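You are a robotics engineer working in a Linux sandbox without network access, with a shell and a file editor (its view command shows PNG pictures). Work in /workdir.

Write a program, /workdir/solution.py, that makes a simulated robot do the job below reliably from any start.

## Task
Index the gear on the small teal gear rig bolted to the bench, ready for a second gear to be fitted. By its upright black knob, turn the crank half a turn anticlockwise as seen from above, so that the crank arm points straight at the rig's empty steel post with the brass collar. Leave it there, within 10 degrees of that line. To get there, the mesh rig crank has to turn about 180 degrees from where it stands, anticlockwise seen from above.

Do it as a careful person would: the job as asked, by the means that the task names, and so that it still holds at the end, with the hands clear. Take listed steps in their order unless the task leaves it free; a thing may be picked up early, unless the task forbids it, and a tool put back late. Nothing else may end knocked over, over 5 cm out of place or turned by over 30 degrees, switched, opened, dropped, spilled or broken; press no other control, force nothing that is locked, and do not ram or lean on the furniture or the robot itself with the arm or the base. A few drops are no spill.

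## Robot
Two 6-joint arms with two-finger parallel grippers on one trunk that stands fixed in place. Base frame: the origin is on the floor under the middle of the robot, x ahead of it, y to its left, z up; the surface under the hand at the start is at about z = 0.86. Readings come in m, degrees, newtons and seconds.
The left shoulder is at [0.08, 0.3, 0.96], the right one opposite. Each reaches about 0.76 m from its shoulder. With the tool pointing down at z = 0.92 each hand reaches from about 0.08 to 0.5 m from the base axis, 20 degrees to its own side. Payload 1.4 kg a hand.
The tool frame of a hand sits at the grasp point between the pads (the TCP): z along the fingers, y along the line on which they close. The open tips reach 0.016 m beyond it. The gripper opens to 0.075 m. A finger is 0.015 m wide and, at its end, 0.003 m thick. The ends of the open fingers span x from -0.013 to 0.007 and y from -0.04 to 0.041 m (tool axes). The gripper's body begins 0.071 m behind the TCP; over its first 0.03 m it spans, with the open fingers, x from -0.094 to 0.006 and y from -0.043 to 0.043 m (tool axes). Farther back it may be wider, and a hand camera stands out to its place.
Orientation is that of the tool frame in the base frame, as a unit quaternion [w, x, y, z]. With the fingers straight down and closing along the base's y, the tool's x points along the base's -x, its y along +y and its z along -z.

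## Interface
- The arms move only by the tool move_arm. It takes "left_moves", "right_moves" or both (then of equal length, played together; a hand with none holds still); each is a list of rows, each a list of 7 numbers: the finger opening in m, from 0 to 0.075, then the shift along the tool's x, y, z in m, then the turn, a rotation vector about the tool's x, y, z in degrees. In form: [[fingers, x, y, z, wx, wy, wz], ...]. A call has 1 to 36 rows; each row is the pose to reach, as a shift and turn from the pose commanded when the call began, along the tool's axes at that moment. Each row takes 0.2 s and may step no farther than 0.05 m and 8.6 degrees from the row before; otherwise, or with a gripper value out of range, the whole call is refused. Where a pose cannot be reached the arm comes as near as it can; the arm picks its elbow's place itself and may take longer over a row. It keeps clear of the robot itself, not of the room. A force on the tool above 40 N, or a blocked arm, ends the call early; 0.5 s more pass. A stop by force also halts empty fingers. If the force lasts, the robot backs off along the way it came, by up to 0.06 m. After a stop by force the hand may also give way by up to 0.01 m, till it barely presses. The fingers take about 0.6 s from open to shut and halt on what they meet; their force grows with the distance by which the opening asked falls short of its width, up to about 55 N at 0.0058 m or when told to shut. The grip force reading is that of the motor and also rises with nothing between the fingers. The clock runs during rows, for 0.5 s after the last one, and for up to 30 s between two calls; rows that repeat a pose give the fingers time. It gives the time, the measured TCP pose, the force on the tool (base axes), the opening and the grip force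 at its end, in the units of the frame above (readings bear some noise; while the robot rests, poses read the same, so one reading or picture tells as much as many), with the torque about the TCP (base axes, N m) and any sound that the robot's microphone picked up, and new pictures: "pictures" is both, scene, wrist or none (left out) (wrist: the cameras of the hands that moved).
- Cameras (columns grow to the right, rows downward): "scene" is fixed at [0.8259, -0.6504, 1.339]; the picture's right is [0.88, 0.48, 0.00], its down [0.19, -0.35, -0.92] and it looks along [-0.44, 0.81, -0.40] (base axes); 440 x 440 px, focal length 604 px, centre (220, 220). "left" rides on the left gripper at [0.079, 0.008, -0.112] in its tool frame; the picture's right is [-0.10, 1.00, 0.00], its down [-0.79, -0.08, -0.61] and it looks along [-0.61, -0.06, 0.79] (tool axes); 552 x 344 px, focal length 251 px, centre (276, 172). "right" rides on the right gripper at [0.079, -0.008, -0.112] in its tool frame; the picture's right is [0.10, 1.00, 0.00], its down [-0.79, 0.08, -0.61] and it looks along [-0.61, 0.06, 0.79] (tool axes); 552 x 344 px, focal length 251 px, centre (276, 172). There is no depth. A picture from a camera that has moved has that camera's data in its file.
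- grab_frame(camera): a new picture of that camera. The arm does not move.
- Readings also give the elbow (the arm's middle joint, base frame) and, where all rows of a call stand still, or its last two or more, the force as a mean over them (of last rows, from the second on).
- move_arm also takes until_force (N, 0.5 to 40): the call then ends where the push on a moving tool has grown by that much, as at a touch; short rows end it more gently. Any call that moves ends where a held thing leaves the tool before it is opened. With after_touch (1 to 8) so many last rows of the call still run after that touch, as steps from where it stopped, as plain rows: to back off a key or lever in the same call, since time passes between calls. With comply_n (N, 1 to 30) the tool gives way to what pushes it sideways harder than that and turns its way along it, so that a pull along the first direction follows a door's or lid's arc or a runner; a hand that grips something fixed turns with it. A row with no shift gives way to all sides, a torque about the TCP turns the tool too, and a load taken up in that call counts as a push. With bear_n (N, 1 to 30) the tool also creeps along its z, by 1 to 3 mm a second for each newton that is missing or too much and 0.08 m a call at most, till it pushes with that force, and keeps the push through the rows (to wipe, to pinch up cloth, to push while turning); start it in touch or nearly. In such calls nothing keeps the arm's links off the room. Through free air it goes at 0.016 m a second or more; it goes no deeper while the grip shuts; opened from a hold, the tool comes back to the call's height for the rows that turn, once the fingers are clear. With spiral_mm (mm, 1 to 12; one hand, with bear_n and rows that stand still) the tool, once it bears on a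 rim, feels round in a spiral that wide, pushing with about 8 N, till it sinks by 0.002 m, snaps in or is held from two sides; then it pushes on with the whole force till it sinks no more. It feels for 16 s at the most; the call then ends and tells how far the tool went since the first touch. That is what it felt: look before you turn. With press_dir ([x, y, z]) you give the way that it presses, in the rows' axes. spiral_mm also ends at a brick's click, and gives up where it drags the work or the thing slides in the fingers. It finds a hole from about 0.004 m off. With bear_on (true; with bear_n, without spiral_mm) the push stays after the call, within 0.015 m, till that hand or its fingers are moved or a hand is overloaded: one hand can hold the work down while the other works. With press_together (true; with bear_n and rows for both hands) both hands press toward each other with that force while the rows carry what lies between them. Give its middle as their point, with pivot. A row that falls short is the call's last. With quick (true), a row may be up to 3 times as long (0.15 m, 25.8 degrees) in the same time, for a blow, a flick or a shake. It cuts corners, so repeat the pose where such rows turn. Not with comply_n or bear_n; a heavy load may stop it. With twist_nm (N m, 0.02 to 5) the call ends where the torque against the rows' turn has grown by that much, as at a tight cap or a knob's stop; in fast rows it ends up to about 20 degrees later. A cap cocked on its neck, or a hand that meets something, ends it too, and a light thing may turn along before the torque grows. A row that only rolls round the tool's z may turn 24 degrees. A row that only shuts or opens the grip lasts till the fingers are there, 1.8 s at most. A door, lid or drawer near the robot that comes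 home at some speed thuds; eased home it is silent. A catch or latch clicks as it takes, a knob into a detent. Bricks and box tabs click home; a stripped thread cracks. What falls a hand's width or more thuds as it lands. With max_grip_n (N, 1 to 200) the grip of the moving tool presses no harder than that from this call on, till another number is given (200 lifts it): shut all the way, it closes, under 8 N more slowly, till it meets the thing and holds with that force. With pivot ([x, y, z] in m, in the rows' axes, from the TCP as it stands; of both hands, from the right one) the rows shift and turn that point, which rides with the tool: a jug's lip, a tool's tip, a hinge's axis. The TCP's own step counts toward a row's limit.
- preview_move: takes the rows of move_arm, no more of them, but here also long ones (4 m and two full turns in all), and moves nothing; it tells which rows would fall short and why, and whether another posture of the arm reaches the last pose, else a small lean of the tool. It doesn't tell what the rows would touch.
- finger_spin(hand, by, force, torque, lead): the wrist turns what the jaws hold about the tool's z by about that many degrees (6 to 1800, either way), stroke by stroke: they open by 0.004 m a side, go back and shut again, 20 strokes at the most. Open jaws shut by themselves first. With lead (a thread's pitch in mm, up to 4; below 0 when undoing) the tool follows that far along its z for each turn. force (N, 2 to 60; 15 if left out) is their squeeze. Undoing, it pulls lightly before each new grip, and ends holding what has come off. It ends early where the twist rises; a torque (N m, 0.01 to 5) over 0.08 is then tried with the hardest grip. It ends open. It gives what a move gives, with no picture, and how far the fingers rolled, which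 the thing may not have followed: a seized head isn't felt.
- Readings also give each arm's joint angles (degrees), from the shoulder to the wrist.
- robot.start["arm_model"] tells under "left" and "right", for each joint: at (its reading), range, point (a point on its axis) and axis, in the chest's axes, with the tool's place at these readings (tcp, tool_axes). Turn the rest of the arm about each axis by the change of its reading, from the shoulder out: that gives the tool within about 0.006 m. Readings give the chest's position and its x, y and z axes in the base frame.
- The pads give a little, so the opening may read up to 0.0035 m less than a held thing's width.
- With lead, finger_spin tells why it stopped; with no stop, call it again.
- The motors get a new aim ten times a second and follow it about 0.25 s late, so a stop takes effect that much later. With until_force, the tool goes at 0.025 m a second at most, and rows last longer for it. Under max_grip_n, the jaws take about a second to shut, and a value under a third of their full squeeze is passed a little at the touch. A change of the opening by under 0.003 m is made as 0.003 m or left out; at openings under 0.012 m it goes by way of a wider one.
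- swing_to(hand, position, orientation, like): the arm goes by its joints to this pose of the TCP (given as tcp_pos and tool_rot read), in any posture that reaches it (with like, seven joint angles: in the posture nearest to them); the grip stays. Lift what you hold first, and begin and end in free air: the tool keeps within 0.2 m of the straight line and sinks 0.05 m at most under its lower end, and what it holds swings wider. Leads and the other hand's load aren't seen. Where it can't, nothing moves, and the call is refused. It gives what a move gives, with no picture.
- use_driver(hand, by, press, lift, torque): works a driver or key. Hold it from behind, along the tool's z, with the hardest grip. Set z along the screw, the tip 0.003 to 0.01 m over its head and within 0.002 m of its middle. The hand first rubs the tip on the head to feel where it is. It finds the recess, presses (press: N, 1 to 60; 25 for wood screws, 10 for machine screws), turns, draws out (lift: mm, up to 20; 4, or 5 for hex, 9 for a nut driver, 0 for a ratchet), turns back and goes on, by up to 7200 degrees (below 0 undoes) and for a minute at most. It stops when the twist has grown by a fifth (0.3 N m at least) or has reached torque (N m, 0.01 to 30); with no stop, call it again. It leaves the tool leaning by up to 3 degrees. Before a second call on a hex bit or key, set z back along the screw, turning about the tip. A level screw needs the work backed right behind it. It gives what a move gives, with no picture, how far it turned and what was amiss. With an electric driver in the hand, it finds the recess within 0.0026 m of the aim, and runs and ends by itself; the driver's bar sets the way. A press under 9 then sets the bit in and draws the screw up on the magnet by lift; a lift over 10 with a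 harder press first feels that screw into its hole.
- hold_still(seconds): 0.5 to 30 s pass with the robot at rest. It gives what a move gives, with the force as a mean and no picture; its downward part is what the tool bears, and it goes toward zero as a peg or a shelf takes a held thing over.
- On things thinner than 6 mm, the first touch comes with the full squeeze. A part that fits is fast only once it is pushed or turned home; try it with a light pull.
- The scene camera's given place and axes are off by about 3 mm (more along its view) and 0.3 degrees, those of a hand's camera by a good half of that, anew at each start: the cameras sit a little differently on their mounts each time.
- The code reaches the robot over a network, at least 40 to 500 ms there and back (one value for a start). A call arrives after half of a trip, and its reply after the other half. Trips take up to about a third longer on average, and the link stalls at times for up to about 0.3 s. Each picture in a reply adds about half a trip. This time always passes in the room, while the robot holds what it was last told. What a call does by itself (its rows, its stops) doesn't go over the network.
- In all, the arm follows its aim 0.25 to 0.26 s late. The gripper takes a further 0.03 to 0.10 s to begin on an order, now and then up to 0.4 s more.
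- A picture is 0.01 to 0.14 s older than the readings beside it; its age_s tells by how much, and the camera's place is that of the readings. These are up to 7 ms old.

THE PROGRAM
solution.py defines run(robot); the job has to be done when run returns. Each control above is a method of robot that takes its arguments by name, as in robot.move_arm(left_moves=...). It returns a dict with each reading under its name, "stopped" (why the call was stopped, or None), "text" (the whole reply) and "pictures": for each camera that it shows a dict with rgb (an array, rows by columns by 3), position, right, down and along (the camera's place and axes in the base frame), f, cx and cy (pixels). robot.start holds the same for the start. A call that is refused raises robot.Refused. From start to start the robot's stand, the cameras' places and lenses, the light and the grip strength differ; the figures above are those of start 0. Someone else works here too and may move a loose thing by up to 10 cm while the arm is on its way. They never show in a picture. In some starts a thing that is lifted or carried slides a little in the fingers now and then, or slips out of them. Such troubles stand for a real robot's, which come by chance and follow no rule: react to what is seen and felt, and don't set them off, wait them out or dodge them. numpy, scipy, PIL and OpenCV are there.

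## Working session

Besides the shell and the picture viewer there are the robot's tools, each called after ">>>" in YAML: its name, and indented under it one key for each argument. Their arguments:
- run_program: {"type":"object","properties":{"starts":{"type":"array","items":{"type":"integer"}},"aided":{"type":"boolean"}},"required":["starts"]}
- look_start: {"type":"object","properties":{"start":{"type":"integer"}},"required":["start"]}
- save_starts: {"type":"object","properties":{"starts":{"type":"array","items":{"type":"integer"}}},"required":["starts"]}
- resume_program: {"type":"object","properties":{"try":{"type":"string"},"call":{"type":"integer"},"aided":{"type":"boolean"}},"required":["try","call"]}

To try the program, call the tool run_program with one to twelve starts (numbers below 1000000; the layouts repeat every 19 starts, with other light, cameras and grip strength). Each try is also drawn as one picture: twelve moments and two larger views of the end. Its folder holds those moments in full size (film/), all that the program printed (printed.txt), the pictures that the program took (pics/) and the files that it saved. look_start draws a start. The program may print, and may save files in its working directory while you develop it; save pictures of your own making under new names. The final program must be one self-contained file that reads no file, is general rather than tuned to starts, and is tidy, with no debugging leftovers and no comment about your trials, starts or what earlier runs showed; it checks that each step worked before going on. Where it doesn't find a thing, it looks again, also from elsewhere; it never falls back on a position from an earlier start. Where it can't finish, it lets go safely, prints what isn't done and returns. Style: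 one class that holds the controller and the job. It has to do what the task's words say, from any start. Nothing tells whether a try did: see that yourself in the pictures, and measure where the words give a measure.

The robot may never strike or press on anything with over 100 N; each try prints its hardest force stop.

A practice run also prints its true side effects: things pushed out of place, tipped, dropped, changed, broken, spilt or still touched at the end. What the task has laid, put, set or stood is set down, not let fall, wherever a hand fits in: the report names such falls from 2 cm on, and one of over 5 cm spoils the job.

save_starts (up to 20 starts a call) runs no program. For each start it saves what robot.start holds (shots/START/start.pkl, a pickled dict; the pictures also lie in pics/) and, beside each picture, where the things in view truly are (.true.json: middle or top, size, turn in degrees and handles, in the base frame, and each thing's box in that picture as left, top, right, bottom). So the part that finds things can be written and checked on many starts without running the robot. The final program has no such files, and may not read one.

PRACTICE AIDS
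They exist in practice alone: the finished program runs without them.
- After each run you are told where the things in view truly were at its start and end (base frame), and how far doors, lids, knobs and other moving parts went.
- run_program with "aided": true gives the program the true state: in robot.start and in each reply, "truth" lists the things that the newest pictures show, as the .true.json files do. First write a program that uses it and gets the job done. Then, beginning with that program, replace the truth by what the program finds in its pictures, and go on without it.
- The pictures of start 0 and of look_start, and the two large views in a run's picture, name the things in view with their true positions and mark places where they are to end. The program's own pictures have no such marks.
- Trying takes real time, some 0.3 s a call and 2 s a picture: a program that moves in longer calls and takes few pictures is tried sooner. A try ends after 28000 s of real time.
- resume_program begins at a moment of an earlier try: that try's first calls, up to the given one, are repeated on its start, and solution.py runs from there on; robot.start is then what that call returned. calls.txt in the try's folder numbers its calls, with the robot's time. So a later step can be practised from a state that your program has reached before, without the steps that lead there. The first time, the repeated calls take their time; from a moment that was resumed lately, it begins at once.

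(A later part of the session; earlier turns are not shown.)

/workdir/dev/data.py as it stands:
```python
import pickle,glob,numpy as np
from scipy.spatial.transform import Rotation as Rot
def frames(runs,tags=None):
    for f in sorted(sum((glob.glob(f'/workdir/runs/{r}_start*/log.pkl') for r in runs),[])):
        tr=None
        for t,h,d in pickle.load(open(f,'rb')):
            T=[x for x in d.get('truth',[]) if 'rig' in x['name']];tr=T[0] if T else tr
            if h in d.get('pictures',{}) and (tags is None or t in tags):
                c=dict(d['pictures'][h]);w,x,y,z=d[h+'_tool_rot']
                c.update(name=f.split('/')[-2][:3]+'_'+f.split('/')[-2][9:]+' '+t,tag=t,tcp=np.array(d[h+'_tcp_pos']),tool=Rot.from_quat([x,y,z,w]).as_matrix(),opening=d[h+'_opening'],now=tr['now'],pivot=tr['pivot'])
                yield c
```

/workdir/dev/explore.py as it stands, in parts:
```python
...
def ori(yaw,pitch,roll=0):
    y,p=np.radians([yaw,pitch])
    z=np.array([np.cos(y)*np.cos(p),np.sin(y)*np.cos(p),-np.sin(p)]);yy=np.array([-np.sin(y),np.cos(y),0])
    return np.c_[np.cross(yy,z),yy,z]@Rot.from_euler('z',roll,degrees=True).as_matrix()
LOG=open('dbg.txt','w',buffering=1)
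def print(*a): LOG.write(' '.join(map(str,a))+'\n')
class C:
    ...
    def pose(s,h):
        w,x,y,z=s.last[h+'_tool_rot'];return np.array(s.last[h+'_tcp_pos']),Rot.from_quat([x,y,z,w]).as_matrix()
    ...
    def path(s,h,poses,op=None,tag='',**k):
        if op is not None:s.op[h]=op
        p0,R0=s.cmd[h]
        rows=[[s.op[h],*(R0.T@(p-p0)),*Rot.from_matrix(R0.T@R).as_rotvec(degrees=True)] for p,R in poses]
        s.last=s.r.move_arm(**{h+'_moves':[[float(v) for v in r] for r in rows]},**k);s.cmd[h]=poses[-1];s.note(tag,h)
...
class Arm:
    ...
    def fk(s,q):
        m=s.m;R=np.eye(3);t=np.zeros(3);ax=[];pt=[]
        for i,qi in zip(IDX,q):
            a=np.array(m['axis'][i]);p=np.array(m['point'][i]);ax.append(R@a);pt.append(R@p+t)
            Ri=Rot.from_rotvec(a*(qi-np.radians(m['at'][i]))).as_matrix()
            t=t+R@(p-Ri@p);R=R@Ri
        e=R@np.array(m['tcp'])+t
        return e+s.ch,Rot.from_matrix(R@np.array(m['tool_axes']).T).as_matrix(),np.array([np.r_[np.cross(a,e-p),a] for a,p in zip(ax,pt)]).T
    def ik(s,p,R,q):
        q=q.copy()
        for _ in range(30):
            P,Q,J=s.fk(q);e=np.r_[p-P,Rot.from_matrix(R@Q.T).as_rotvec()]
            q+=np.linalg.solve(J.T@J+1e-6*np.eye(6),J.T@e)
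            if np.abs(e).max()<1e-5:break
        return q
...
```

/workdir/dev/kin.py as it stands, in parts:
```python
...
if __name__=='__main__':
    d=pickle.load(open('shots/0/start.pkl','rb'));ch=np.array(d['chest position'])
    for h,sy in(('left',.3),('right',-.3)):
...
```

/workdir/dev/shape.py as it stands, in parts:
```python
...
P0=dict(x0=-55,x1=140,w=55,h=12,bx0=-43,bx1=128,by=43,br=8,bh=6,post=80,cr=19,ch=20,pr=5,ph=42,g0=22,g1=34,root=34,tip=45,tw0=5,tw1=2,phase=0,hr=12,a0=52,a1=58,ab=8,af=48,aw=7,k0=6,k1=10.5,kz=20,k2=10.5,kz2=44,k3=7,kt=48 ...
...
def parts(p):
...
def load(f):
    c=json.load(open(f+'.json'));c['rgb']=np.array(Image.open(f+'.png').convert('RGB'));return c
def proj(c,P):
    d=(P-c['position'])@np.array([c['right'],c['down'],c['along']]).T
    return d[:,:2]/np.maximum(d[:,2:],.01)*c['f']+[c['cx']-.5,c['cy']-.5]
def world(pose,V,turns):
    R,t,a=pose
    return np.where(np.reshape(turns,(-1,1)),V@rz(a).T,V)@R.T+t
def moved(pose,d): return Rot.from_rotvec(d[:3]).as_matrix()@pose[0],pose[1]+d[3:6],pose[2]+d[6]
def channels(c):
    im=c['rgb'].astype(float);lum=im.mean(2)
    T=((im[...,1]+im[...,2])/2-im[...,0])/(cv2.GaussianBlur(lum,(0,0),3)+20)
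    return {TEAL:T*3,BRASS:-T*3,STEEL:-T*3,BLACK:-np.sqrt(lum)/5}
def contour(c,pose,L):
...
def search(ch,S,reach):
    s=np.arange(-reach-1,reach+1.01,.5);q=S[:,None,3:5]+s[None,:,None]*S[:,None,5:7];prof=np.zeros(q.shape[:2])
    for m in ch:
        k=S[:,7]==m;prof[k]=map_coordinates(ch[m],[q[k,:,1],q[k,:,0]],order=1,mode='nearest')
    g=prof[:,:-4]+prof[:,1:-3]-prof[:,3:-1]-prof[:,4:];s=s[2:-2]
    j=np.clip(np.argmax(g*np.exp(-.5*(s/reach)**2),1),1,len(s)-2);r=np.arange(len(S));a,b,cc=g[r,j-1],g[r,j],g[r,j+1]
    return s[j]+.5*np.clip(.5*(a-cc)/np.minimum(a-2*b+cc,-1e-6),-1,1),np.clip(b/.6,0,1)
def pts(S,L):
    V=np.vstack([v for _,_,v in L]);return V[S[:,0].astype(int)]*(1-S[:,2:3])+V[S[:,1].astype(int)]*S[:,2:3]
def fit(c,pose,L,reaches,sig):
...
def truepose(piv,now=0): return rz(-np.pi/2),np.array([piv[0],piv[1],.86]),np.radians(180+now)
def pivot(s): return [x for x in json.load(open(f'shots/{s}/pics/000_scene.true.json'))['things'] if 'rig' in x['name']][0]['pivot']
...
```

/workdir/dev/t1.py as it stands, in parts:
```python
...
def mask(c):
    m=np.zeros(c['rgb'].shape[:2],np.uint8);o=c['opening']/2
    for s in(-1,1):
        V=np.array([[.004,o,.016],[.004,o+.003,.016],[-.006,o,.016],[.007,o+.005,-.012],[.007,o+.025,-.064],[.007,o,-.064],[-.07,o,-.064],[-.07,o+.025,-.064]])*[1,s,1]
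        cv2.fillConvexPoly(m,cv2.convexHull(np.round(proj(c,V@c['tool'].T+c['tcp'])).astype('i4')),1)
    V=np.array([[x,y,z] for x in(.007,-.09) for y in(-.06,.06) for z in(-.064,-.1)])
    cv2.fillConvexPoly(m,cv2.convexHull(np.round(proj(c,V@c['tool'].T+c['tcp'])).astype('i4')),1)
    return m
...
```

```bash
cd /workdir; cat dev/explore.py; cat dev/t2.py; cat dev/mont.py; nproc; free -g
```

```text
import numpy as np, pickle
from scipy.spatial.transform import Rotation as Rot
def ori(yaw,pitch,roll=0):
    y,p=np.radians([yaw,pitch])
    z=np.array([np.cos(y)*np.cos(p),np.sin(y)*np.cos(p),-np.sin(p)]);yy=np.array([-np.sin(y),np.cos(y),0])
    return np.c_[np.cross(yy,z),yy,z]@Rot.from_euler('z',roll,degrees=True).as_matrix()
LOG=open('dbg.txt','w',buffering=1)
def print(*a): LOG.write(' '.join(map(str,a))+'\n')
class C:
    def __init__(s,robot):
        s.r=robot;s.last=robot.start;s.log=[]
        s.cmd={h:s.pose(h) for h in('left','right')};s.op={'left':.075,'right':.075}
    def pose(s,h):
        w,x,y,z=s.last[h+'_tool_rot'];return np.array(s.last[h+'_tcp_pos']),Rot.from_quat([x,y,z,w]).as_matrix()
    def note(s,tag,h):
        p,R=s.pose(h);L=s.last
        cr=[t for t in L.get('truth',[]) if 'rig' in t['name']] if isinstance(L.get('truth'),list) else L.get('truth')
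        print(tag,h,'t',L['time_s'],'p',p,'err',np.round((p-s.cmd[h][0])*1000,1),np.round(Rot.from_matrix(R@s.cmd[h][1].T).as_rotvec(degrees=True),1),'F',L[h+'_contact_force'],'op',L[h+'_opening'],L[h+'_gripper_force'],L['stopped'],[v for k,v in L.items() if 'reach' in k],[ (c['now'],c['handles']) for c in cr] if isinstance(cr,list) else cr)
        s.log.append((tag,h,dict(L)))
    def path(s,h,poses,op=None,tag='',**k):
        if op is not None:s.op[h]=op
        p0,R0=s.cmd[h]
        rows=[[s.op[h],*(R0.T@(p-p0)),*Rot.from_matrix(R0.T@R).as_rotvec(degrees=True)] for p,R in poses]
        s.last=s.r.move_arm(**{h+'_moves':[[float(v) for v in r] for r in rows]},**k);s.cmd[h]=poses[-1];s.note(tag,h)
    def go(s,h,p,R,step=.025,**k):
        p0,R0=s.cmd[h];p=np.array(p);w=Rot.from_matrix(R0.T@R).as_rotvec()
        n=int(max(np.linalg.norm(p-p0)/step,np.degrees(np.linalg.norm(w))/6))+1
        s.path(h,[(p0+(p-p0)*i/n,R0@Rot.from_rotvec(w*i/n).as_matrix()) for i in list(range(1,n+1))+[n,n]],**k)

K=np.array([80,80,80,10,10,10.]);IDX=[0,1,3,4,5,6]
class Arm:
    def __init__(s,m,ch):
        s.m=m;s.ch=np.array(ch)
    def fk(s,q):
        m=s.m;R=np.eye(3);t=np.zeros(3);ax=[];pt=[]
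        for i,qi in zip(IDX,q):
            a=np.array(m['axis'][i]);p=np.array(m['point'][i]);ax.append(R@a);pt.append(R@p+t)
            Ri=Rot.from_rotvec(a*(qi-np.radians(m['at'][i]))).as_matrix()
            t=t+R@(p-Ri@p);R=R@Ri
        e=R@np.array(m['tcp'])+t
        return e+s.ch,Rot.from_matrix(R@np.array(m['tool_axes']).T).as_matrix(),np.array([np.r_[np.cross(a,e-p),a] for a,p in zip(ax,pt)]).T
    def ik(s,p,R,q):
        q=q.copy()
        for _ in range(30):
            P,Q,J=s.fk(q);e=np.r_[p-P,Rot.from_matrix(R@Q.T).as_rotvec()]
            q+=np.linalg.solve(J.T@J+1e-6*np.eye(6),J.T@e)
            if np.abs(e).max()<1e-5:break
        return q
def run(robot):
    np.set_printoptions(suppress=True,precision=4)
    c=C(robot);T=robot.start['truth']
    t=[x for x in T if 'rig' in x['name']][0];pv=np.array(t['pivot']);kn=np.array(t['handles'][0])
    h='right';c.go(h,c.cmd[h][0]+[0,0,.12],c.cmd[h][1],tag='up')
    A=Arm(robot.start['arm_model'][h],robot.start['chest position'])
    yaw=np.degrees(np.arctan2(pv[1]+.3,pv[0]-.06));R=ori(yaw,22 if pv[0]<.7 else 15)
    g=kn+[0,0,.012]
    def servo(p):
        c.go(h,c.cmd[h][0]+p-c.pose(h)[0],R,step=.01,tag='servo')
    def Q(): return np.radians(c.last[h+'_joint angles'])[IDX]
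    def swing(p,R,tag):
        x,y,z,w=Rot.from_matrix(R).as_quat()
        c.last=robot.swing_to(hand=h,position=p.tolist(),orientation=[w,x,y,z]);c.cmd[h]=(p,R);c.path(h,[c.cmd[h]],tag=tag,pictures='wrist')
    u=ori(yaw,0)[:,2];b=np.array([.06,-.3,0])
    def looks():
        swing(b+u*.53+[0,0,1.02],ori(yaw-4,54),'lookA')
        swing(b+u*.575+[0,0,1.08],ori(yaw+8,42,-60),'lookB')
        swing(b+u*.53+[0,0,1.09],ori(yaw-14,48,60),'lookC')
    swing(b+u*.42+[0,0,1.04],ori(yaw,65),'survey')
    looks()
    swing(g-u*.09+[0,0,.02],R,'pre')
    def servo(p,**k):
        c.go(h,c.cmd[h][0]+p-c.pose(h)[0],R,step=.01,tag='servo',**k)
    servo(g-u*.05,pictures='wrist');servo(g);servo(g,pictures='wrist')
    GR=10
    c.path(h,[c.cmd[h]]*6,op=0,max_grip_n=GR,tag='grip',pictures='wrist')
    p0=c.pose(h)[0];ctr=p0-[0,.04,0]
    F=3;th=0
    def pos(a): return ctr+.04*np.array([-np.sin(a),np.cos(a),0])
    def tan(a): return np.array([-np.cos(a),-np.sin(a),0])
    for i in range(40):
        a=min(th+np.radians(10),np.pi)
        p=c.pose(h)[0]+pos(a)-pos(th);p[2]=p0[2]
        q=A.ik(p,R,Q());J=A.fk(q)[2];qc=q+J[:3].T@(F*tan(th))/K
        c.go(h,*A.fk(qc)[:2],step=.008,tag='arc',pictures='wrist' if i%3==2 else 'none')
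        p=c.pose(h)[0]-ctr;fv=F*tan(th)@R[:,1];p-=R[:,1]*(.004*np.tanh(fv/3)+.0004*fv);t2=(np.arctan2(-p[0],p[1])+np.pi/2)%(2*np.pi)-np.pi/2
        f=np.array(c.last.get(h+'_mean force',c.last[h+'_contact_force']))
        tr=[x for x in c.last['truth'] if 'rig' in x['name']][0]
        print('EST',round(np.degrees(t2)),'true',round(tr['now']),'r',round(np.hypot(*p[:2])*1000),'Fc',round(F,1),'Ft',round(-f@tan(np.radians(tr['now'])),1),'Fr',round(f@(pos(np.radians(tr['now']))-ctr)/.04,1),'off',np.round(R.T@(np.array(tr['handles'][0])-c.pose(h)[0])*1000),'z',round(p[2]*1000),c.last[h+'_gripper_force'],c.last[h+'_torque'][2])
        F=float(np.clip(F+np.clip(.2*(np.degrees(a-t2)-2),-2,2),0,20));th=t2
        if th>np.radians(178) or c.last[h+'_opening']<.01:break
    c.go(h,c.pose(h)[0],R,tag='relax',pictures='wrist')
    c.path(h,[c.cmd[h]]*4,op=.075,tag='open',pictures='wrist')
    c.go(h,c.cmd[h][0]-u*.09+[0,0,.02],R,tag='back',pictures='wrist')
    looks()
    pickle.dump(c.log,open('log.pkl','wb'))
import sys;sys.path.insert(0,'dev')
from shape import *;from data import frames
from t1 import mask
np.set_printoptions(precision=2,suppress=True,linewidth=160)
sig=np.array([.1,.1,.2,.04,.04,.03,.2])
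L=parts(P0);D=[]
for s in(0,1,2,3,4,6,7,11,13,14,15,16,17):
    c=load(f'shots/{s}/pics/000_scene');c.update(pivot=pivot(s),now=0,name=f'scene{s}');D.append(c)
for c in frames(['007','002'],['lookA','lookB','lookC','survey','v1','v2','v3','v4']):
    c['mask']=cv2.dilate(mask(c),np.ones((17,17),np.uint8))>0;D.append(c)
def score(c,pose,L):
    S=contour(c,pose,L);d,w=search(channels(c),S,2);return np.mean((np.abs(d)<1)*w)
poses=[]
for c in D:
    best=[]
    for dy in((0,) if 'mask' not in c else(0,-.04,.04)):
        p=truepose(c['pivot'],c['now']);p=(p[0],p[1]+np.array(c['down'])*dy*.25,p[2])
        p=fit(c,p,L,(14,10,7,5,3,2,2),sig*[1,1,1,1,1,1,1e-3]);best.append((score(c,p,L),p))
    poses.append(max(best,key=lambda x:x[0]))
print(np.array([s for s,p in poses]))
keep=[i for i,(s,p) in enumerate(poses) if s>.45];D=[D[i] for i in keep];poses=[poses[i][1] for i in keep];print(len(D))
P=dict(P0);free='x0 x1 w h bx0 bx1 by br bh cr ch post ph pr g0 root tip tw1 phase a0 a1 ab af aw k0 k1 kz k2 k3 kt'.split()
for it in range(7):
    L=parts(P);Ls=[parts({**P,k:P[k]+.05}) for k in free];n=len(free);H=np.eye(n)/1.5**2*20;g=np.array([(P0[k]-P[k]) for k in free])/4**2*20
    for i,c in enumerate(D):
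        poses[i]=pose=fit(c,poses[i],L,(2,),sig*[1,1,1,1,1,1,1e-3]);S=contour(c,pose,L);d,w=search(channels(c),S,3 if it<3 else 2)
        def r(p,L): return ((proj(c,world(p,pts(S,L),S[:,8]))-S[:,3:5])*S[:,5:7]).sum(1)
        r0=r(pose,L);Jp=np.array([(r(moved(pose,e*1e-5),L)-r0)/1e-5 for e in np.eye(7)[:6]]).T;Js=np.array([(r(pose,l)-r0)/.05 for l in Ls]).T
        w=w/(1+(d/1.)**2);A=np.linalg.inv((Jp.T*w)@Jp+np.diag(1/sig[:6]**2));B=(Js.T*w)@Jp
        H+=(Js.T*w)@Js-B@A@B.T;g+=(Js.T*w)@(d-r0)-B@A@((Jp.T*w)@(d-r0))
    k=free.index('post');H[k,k]+=1e5
    for k,v in zip(free,np.linalg.solve(H,g)):P[k]+=v
print({k:round(float(v),1) for k,v in P.items()});L=parts(P)
print(np.array([score(c,p,L) for c,p in zip(D,poses)]))
print('scene offsets',np.mean([(p[1]-truepose(c['pivot'])[1])*1000 for c,p in zip(D,poses) if 'mask' not in c],0))
pickle.dump(P,open('dev/P.pkl','wb'))
ims=[overlay(c,p,L,2,(125,100)) for c,p in list(zip(D,poses))[10::7][:6]]
Image.fromarray(np.vstack([np.hstack(ims[:3]),np.hstack(ims[3:])])).save('/tmp/m.png')
import sys
from PIL import Image, ImageDraw
def mont(files,out='/tmp/m.png',cols=3):
    ims=[Image.open(f).convert('RGB') for f in files]
    w=max(i.width for i in ims);h=max(i.height for i in ims)
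    W=Image.new('RGB',(w*cols,h*((len(ims)+cols-1)//cols)))
    for i,(im,f) in enumerate(zip(ims,files)):
        ImageDraw.Draw(im).text((5,h-15 if im.height==h else 5),f[-34:],fill=(255,0,0));W.paste(im,(w*(i%cols),h*(i//cols)))
    W.save(out)
if __name__=='__main__': mont(sys.argv[1:])
2
               total        used        free      shared  buff/cache   available
Mem:               3           0           3           0           0           3
Swap:              0           0           0
```

```bash
cd /workdir; ls runs/007_start1 runs/007_start1/pics | head -80; python3 - <<'E'
import sys;sys.path.insert(0,'dev')
from data import *
from PIL import Image,ImageDraw
F=[c for c in frames(['007']) if c['name'].startswith('007_1 ')]
print([c['tag'] for c in F])
sel=[c for c in F if c['tag'] in('survey','lookA','pre','servo','grip')][:6]
W=Image.new('RGB',(552*3,344*2))
for i,c in enumerate(sel):
    im=Image.fromarray(c['rgb']);ImageDraw.Draw(im).text((5,330),c['name'],fill=(255,0,0));W.paste(im,(552*(i%3),344*(i//3)))
W.save('/tmp/m.png')
E
```

```text
runs/007_start1:
calls.txt
dbg.txt
film
film.png
log.pkl
pics
printed.txt
solution.py

runs/007_start1/pics:
000_left.json
000_left.png
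000_right.json
000_right.png
000_scene.json
000_scene.png
003_right.json
003_right.png
006_right.json
006_right.png
008_right.json
008_right.png
011_right.json
011_right.png
013_right.json
013_right.png
014_right.json
014_right.png
017_right.json
017_right.png
018_right.json
018_right.png
022_right.json
022_right.png
026_right.json
026_right.png
030_right.json
030_right.png
033_right.json
033_right.png
037_right.json
037_right.png
041_right.json
041_right.png
045_right.json
045_right.png
049_right.json
049_right.png
050_right.json
050_right.png
051_right.json
051_right.png
054_right.json
054_right.png
056_right.json
056_right.png
059_right.json
059_right.png
['survey', 'lookA', 'lookB', 'lookC', 'pre', 'servo', 'servo', 'grip', 'arc', 'arc', 'arc', 'arc', 'arc', 'arc', 'arc', 'relax', 'open', 'back', 'lookA', 'lookB', 'lookC']
```

View /tmp/m.png

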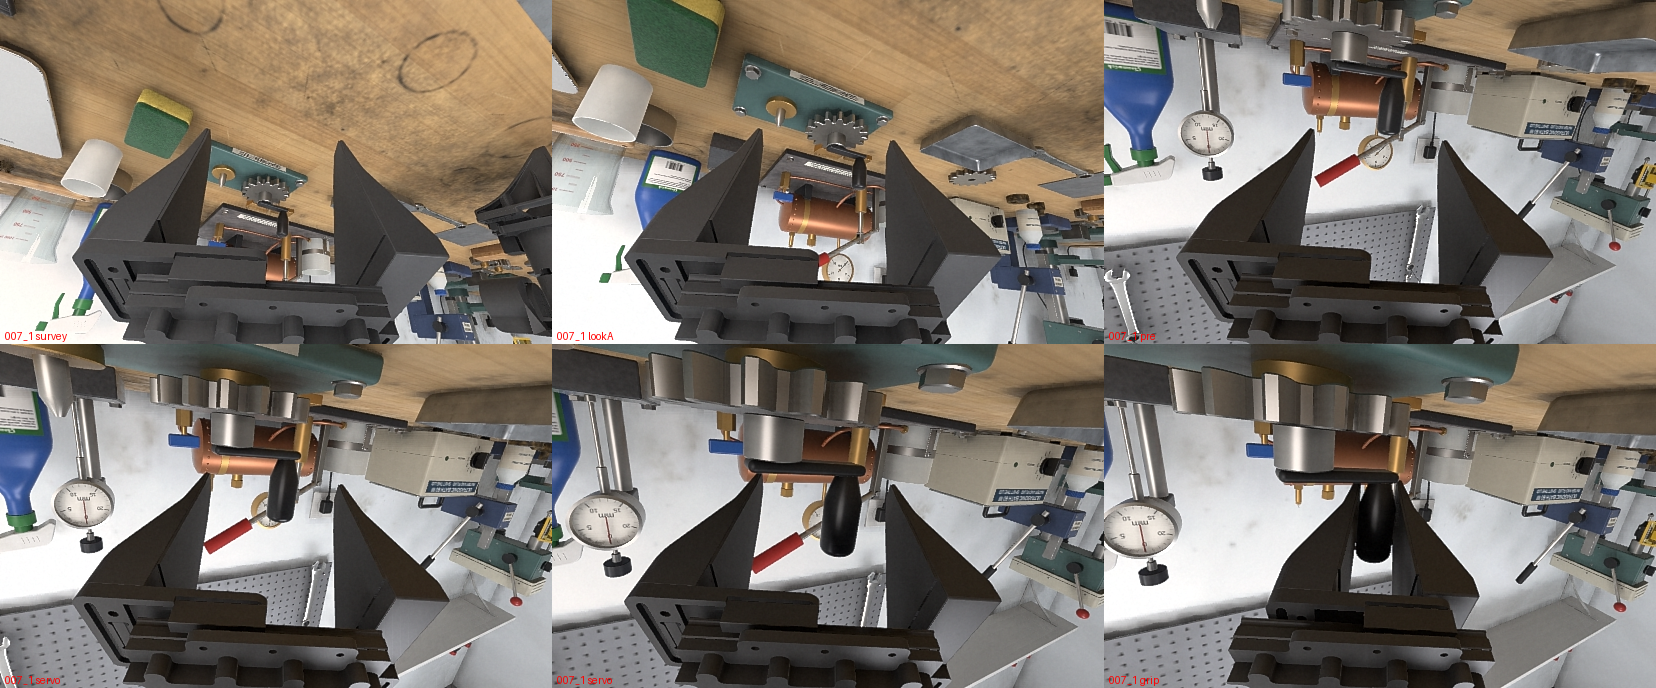

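View /workdir/start0/pics/000_scene.png

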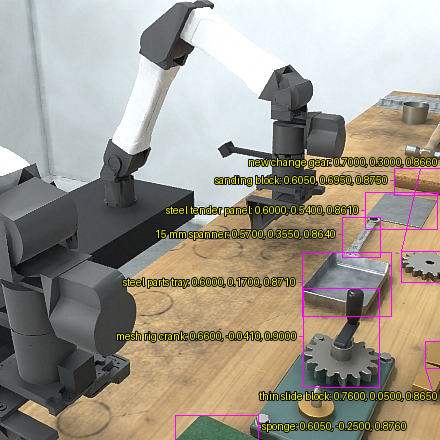

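```bash
cd /workdir; cat > dev/reach.py <<'E'
import sys,pickle,numpy as np
src=open('dev/explore.py').read().replace("LOG=open('dbg.txt','w',buffering=1)","").replace("def print(*a): LOG.write(' '.join(map(str,a))+'\\n')","")
exec(src)
st=pickle.load(open('shots/0/start.pkl','rb'));m=st['arm_model']['right']
print({k:v for k,v in m.items()})
A=Arm(m,st['chest position']);lo,hi=np.array(m['range'])[IDX].T
np.set_printoptions(precision=0,suppress=True,linewidth=200)
def ok(p,R):
    q=A.ik(p,R,np.radians([20,70,50,0,90,0.]));P,Q,_=A.fk(q);d=np.degrees(q)
    return np.linalg.norm(P-p)<1e-3 and (d>lo+5).all() and (d<hi-5).all() and d[2]>30,d
for pv in((.66,-.048),(.71,.002),(.71,-.048)):
  for sweep in(45,60,90):
    print(pv,sweep)
    for a0 in range(0,180,sweep):
        row=[]
        for off in(-20,-10,0,10,20):
            b=np.degrees(np.arctan2(pv[1]+.3,pv[0]-.06));best=0
            for pitch in range(45,5,-2):
                if all(ok(np.array([pv[0]-.04*np.sin(np.radians(a0+s)),pv[1]+.04*np.cos(np.radians(a0+s)),.952]),ori(b+off-sweep/2+s,pitch))[0] for s in(0,sweep/2,sweep)):best=pitch;break
            row.append(best)
        print('   ',a0,row)
print(ok(np.array([.67,0,.952]),ori(26,20)),ok(np.array([.67,0,.952]),ori(0,20)),ok(np.array([.67,0,.952]),ori(52,20)))
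E
time python3 dev/reach.py
```

```text
{'at': [-0.21, 26.61, 0.0, 93.26, 59.84, 89.56, -0.35], 'range': [[-148.0, 173.0], [-88.0, 118.0], [0.0, 0.0], [2.0, 175.0], [-88.0, 88.0], [2.0, 178.0], [-118.0, 118.0]], 'point': [[0.06, -0.3, -0.0409], [0.08, -0.3, 0.0], [0.08, -0.3, 0.0], [0.1983, -0.3005, 0.236], [0.4406, -0.3014, 0.166], [0.4805, -0.3016, 0.0922], [0.4411, -0.3011, 0.0567]], 'axis': [[0.0, 0.0, 1.0], [0.0037, 1.0, 0.0], [0.0, 0.0, 0.0], [0.0037, 1.0, 0.0], [0.0037, 1.0, 0.0], [-1.0, 0.0037, -0.005], [0.005, 0.0077, -1.0]], 'slides': [False, False, False, False, False, False, False], 'tcp': [0.3978, -0.3002, -0.0745], 'tool_axes': [[-1.0, -0.0023, -0.005], [-0.0024, 1.0, 0.0077], [0.005, 0.0077, -1.0]]}
(0.66, -0.048) 45
    0 [19, 27, 31, 35, 33]
    45 [29, 35, 39, 41, 39]
    90 [37, 41, 45, 41, 37]
    135 [39, 41, 39, 35, 29]
(0.66, -0.048) 60
    0 [11, 21, 27, 33, 29]
    60 [23, 33, 39, 39, 31]
    120 [33, 39, 37, 31, 21]
(0.66, -0.048) 90
    0 [0, 0, 15, 25, 13]
    90 [7, 23, 25, 15, 0]
(0.71, 0.002) 45
    0 [0, 0, 9, 15, 11]
    45 [0, 15, 21, 25, 19]
    90 [15, 23, 29, 23, 17]
    135 [19, 25, 21, 15, 0]
(0.71, 0.002) 60
    0 [0, 0, 0, 11, 0]
    60 [0, 11, 19, 21, 11]
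    120 [11, 21, 17, 9, 0]
(0.71, 0.002) 90
    0 [0, 0, 0, 0, 0]
    90 [0, 0, 0, 0, 0]
(0.71, -0.048) 45
    0 [0, 11, 17, 21, 19]
    45 [13, 21, 27, 31, 25]
    90 [23, 29, 33, 29, 23]
    135 [25, 31, 27, 21, 13]
(0.71, -0.048) 60
    0 [0, 0, 13, 19, 15]
    60 [9, 19, 27, 25, 17]
    120 [17, 27, 23, 15, 0]
(0.71, -0.048) 90
    0 [0, 0, 0, 9, 0]
    90 [0, 9, 9, 0, 0]
(np.True_, array([26., 50., 66., -6., 90.,  0.])) (np.True_, array([ 33.,  56.,  55.,   3., 120.,  12.])) (np.True_, array([ 20.,  56.,  55.,   3.,  60., -12.]))
real	0m14.186s
user	0m14.295s
sys	0m0.032s
```

```bash
cd /workdir; python3 - <<'E'
import json
for s in (0,1):
    for t in json.load(open(f'shots/{s}/pics/000_scene.true.json'))['things']:
        if 'gear' in t['name'] or 'rig' in t['name']: print(t)
E
cat > dev/t3.py <<'E'
import sys;sys.path.insert(0,'dev')
import shape
from shape import *;from data import frames
from t1 import mask
np.set_printoptions(precision=2,suppress=True,linewidth=160)
P1=pickle.load(open('dev/P.pkl','rb'));P0={k:(v*1.025 if k!='phase' else v) for k,v in P1.items()}
sig=np.array([.1,.1,.2,.04,.04,.03,2e-4]);sigS=np.array([.006,.006,.006,.005,.006,.005,2e-4])
L=parts(P0);D=[]
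for s in range(19):
    c=load(f'shots/{s}/pics/000_scene');c.update(pivot=pivot(s),now=0,name=f'scene{s}');D.append(c)
for c in frames(['007','002'],['lookA','lookB','lookC','survey','v1','v2','v3','v4']):
    c['mask']=cv2.dilate(mask(c),np.ones((17,17),np.uint8))>0;D.append(c)
def score(c,pose,L):
    S=contour(c,pose,L)
    if len(S)<50: return 0
    d,w=search(channels(c),S,2);return np.mean((np.abs(d)<1)*w)
poses=[]
for c in D:
    best=[(0,None)]
    for dy in((0,) if 'mask' not in c else(0,-.04,.04)):
      try:
        p=truepose(c['pivot'],c['now']);p=(p[0],p[1]+np.array(c['down'])*dy*.25,p[2])
        p=fit(c,p,L,(14,10,7,5,3,2,2),sig if 'mask' in c else sigS*3);best.append((score(c,p,L),p))
      except Exception as e: pass
    poses.append(max(best,key=lambda x:x[0]))
keep=[i for i,(s,p) in enumerate(poses) if s>.5];D=[D[i] for i in keep];poses=[poses[i][1] for i in keep];print(len(D),sum('mask' not in c for c in D))
P=dict(P0);free='x0 x1 w h bx0 bx1 by br bh cr ch post ph pr g0 root tip tw1 phase a0 a1 ab af aw k0 k1 kz k2 k3 kt'.split()
for it in range(8):
    L=parts(P);Ls=[parts({**P,k:P[k]+.05}) for k in free];n=len(free);H=np.eye(n)/4**2*20;g=np.array([(P0[k]-P[k]) for k in free])/4**2*20
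    for i,c in enumerate(D):
        poses[i]=pose=fit(c,poses[i],L,(2,),sig);S=contour(c,pose,L);d,w=search(channels(c),S,2)
        def r(p,L): return ((proj(c,world(p,pts(S,L),S[:,8]))-S[:,3:5])*S[:,5:7]).sum(1)
        r0=r(pose,L);Jp=np.array([(r(moved(pose,e*1e-5),L)-r0)/1e-5 for e in np.eye(7)[:6]]).T;Js=np.array([(r(pose,l)-r0)/.05 for l in Ls]).T
        w=w/(1+(d/1.)**2);pr=np.diag(1/sig[:6]**2);gp=np.zeros(6)
        if 'mask' not in c:
            pr=np.diag(20/sigS[:6]**2);t=truepose(c['pivot']);gp=-pr@np.r_[Rot.from_matrix(pose[0]@t[0].T).as_rotvec(),pose[1]-t[1]]
        A=np.linalg.inv((Jp.T*w)@Jp+pr);B=(Js.T*w)@Jp
        H+=(Js.T*w)@Js-B@A@B.T;g+=(Js.T*w)@(d-r0)-B@A@((Jp.T*w)@(d-r0)+gp)
    for k,v in zip(free,np.linalg.solve(H,g)):P[k]+=v
print({k:round(float(v),1) for k,v in P.items()});L=parts(P)
print(np.array([score(c,p,L) for c,p in zip(D,poses)]))
print('scene offsets',np.array([(p[1]-truepose(c['pivot'])[1])*1000 for c,p in zip(D,poses) if 'mask' not in c]).round())
pickle.dump(P,open('dev/P2.pkl','wb'))
E
time python3 dev/t3.py
```

```text
{'name': 'mesh rig crank', 'centre': [0.66, -0.041, 0.9], 'handles': [[0.66, -0.008, 0.946]], 'moves': 'turns', 'axis': [0.0, 0.0, 1.0], 'pivot': [0.66, -0.048, 0.882], 'now': 0.0, 'shut_open': [0.0, 360.0], 'box': [303, 288, 379, 387]}
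{'name': 'new change gear', 'centre': [0.7, 0.3, 0.866], 'size': [0.09, 0.09, 0.012], 'yaw': -90.0, 'tilt': 0, 'foot_top_z': [0.86, 0.872], 'box': [401, 251, 440, 282]}
{'name': 'mesh rig crank', 'centre': [0.71, 0.009, 0.9], 'handles': [[0.71, 0.042, 0.946]], 'moves': 'turns', 'axis': [0.0, 0.0, 1.0], 'pivot': [0.71, 0.002, 0.882], 'now': 0.0, 'shut_open': [0.0, 360.0], 'box': [320, 273, 388, 357]}
{'name': 'new change gear', 'centre': [0.75, 0.35, 0.866], 'size': [0.09, 0.09, 0.012], 'yaw': -90.0, 'tilt': 0, 'foot_top_z': [0.86, 0.872], 'box': [331, 255, 379, 277]}
69 19
{'x0': -57.1, 'x1': 141.3, 'w': 54.4, 'h': 14.3, 'bx0': -45.9, 'bx1': 129.8, 'by': 44.2, 'br': 9.1, 'bh': 5.5, 'post': 83.7, 'cr': 19.5, 'ch': 22.9, 'pr': 6.6, 'ph': 47.7, 'g0': 23.1, 'g1': 34.8, 'root': 35.6, 'tip': 44.8, 'tw0': 5.1, 'tw1': 2.0, 'phase': -0.1, 'hr': 12.3, 'a0': 52.8, 'a1': 58.1, 'ab': 11.6, 'af': 47.3, 'aw': 7.7, 'k0': 5.3, 'k1': 10.0, 'kz': 15.9, 'k2': 9.3, 'kz2': 45.1, 'k3': 5.6, 'kt': 46.3}
[0.8  0.82 0.82 0.81 0.71 0.77 0.84 0.82 0.51 0.82 0.86 0.83 0.81 0.8  0.72 0.83 0.79 0.79 0.86 0.85 0.8  0.79 0.76 0.81 0.83 0.74 0.76 0.92 0.9  0.82 0.88
 0.91 0.78 0.87 0.78 0.72 0.69 0.75 0.69 0.64 0.75 0.9  0.84 0.81 0.85 0.88 0.83 0.9  0.81 0.83 0.81 0.8  0.81 0.78 0.8  0.88 0.89 0.83 0.83 0.88 0.76 0.89
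 0.86 0.8  0.77 0.79 0.78 0.71 0.81]
scene offsets [[  4.   9.  -3.]
 [  2.  -1.   3.]
 [-11.  -1.  -3.]
 [ -1.   3.   1.]
 [  7.   3.  -2.]
 [ 18.  -7.   2.]
 [ -6.  -3.   1.]
 [ -1.  -0.  -0.]
 [  5.   0.  -4.]
 [ 17. -15.  -6.]
 [  5.  -6.  -0.]
 [  1.   1.  -1.]
 [ 15. -16. -14.]
 [ -4.  -4.  -3.]
 [ -5.   9.   4.]
 [-11.  -4.   4.]
 [ -5.   0.   1.]
 [ -3.   3.  -0.]
 [ -0.  -0.  -2.]]
real	0m19.006s
user	0m18.477s
sys	0m0.676s
```

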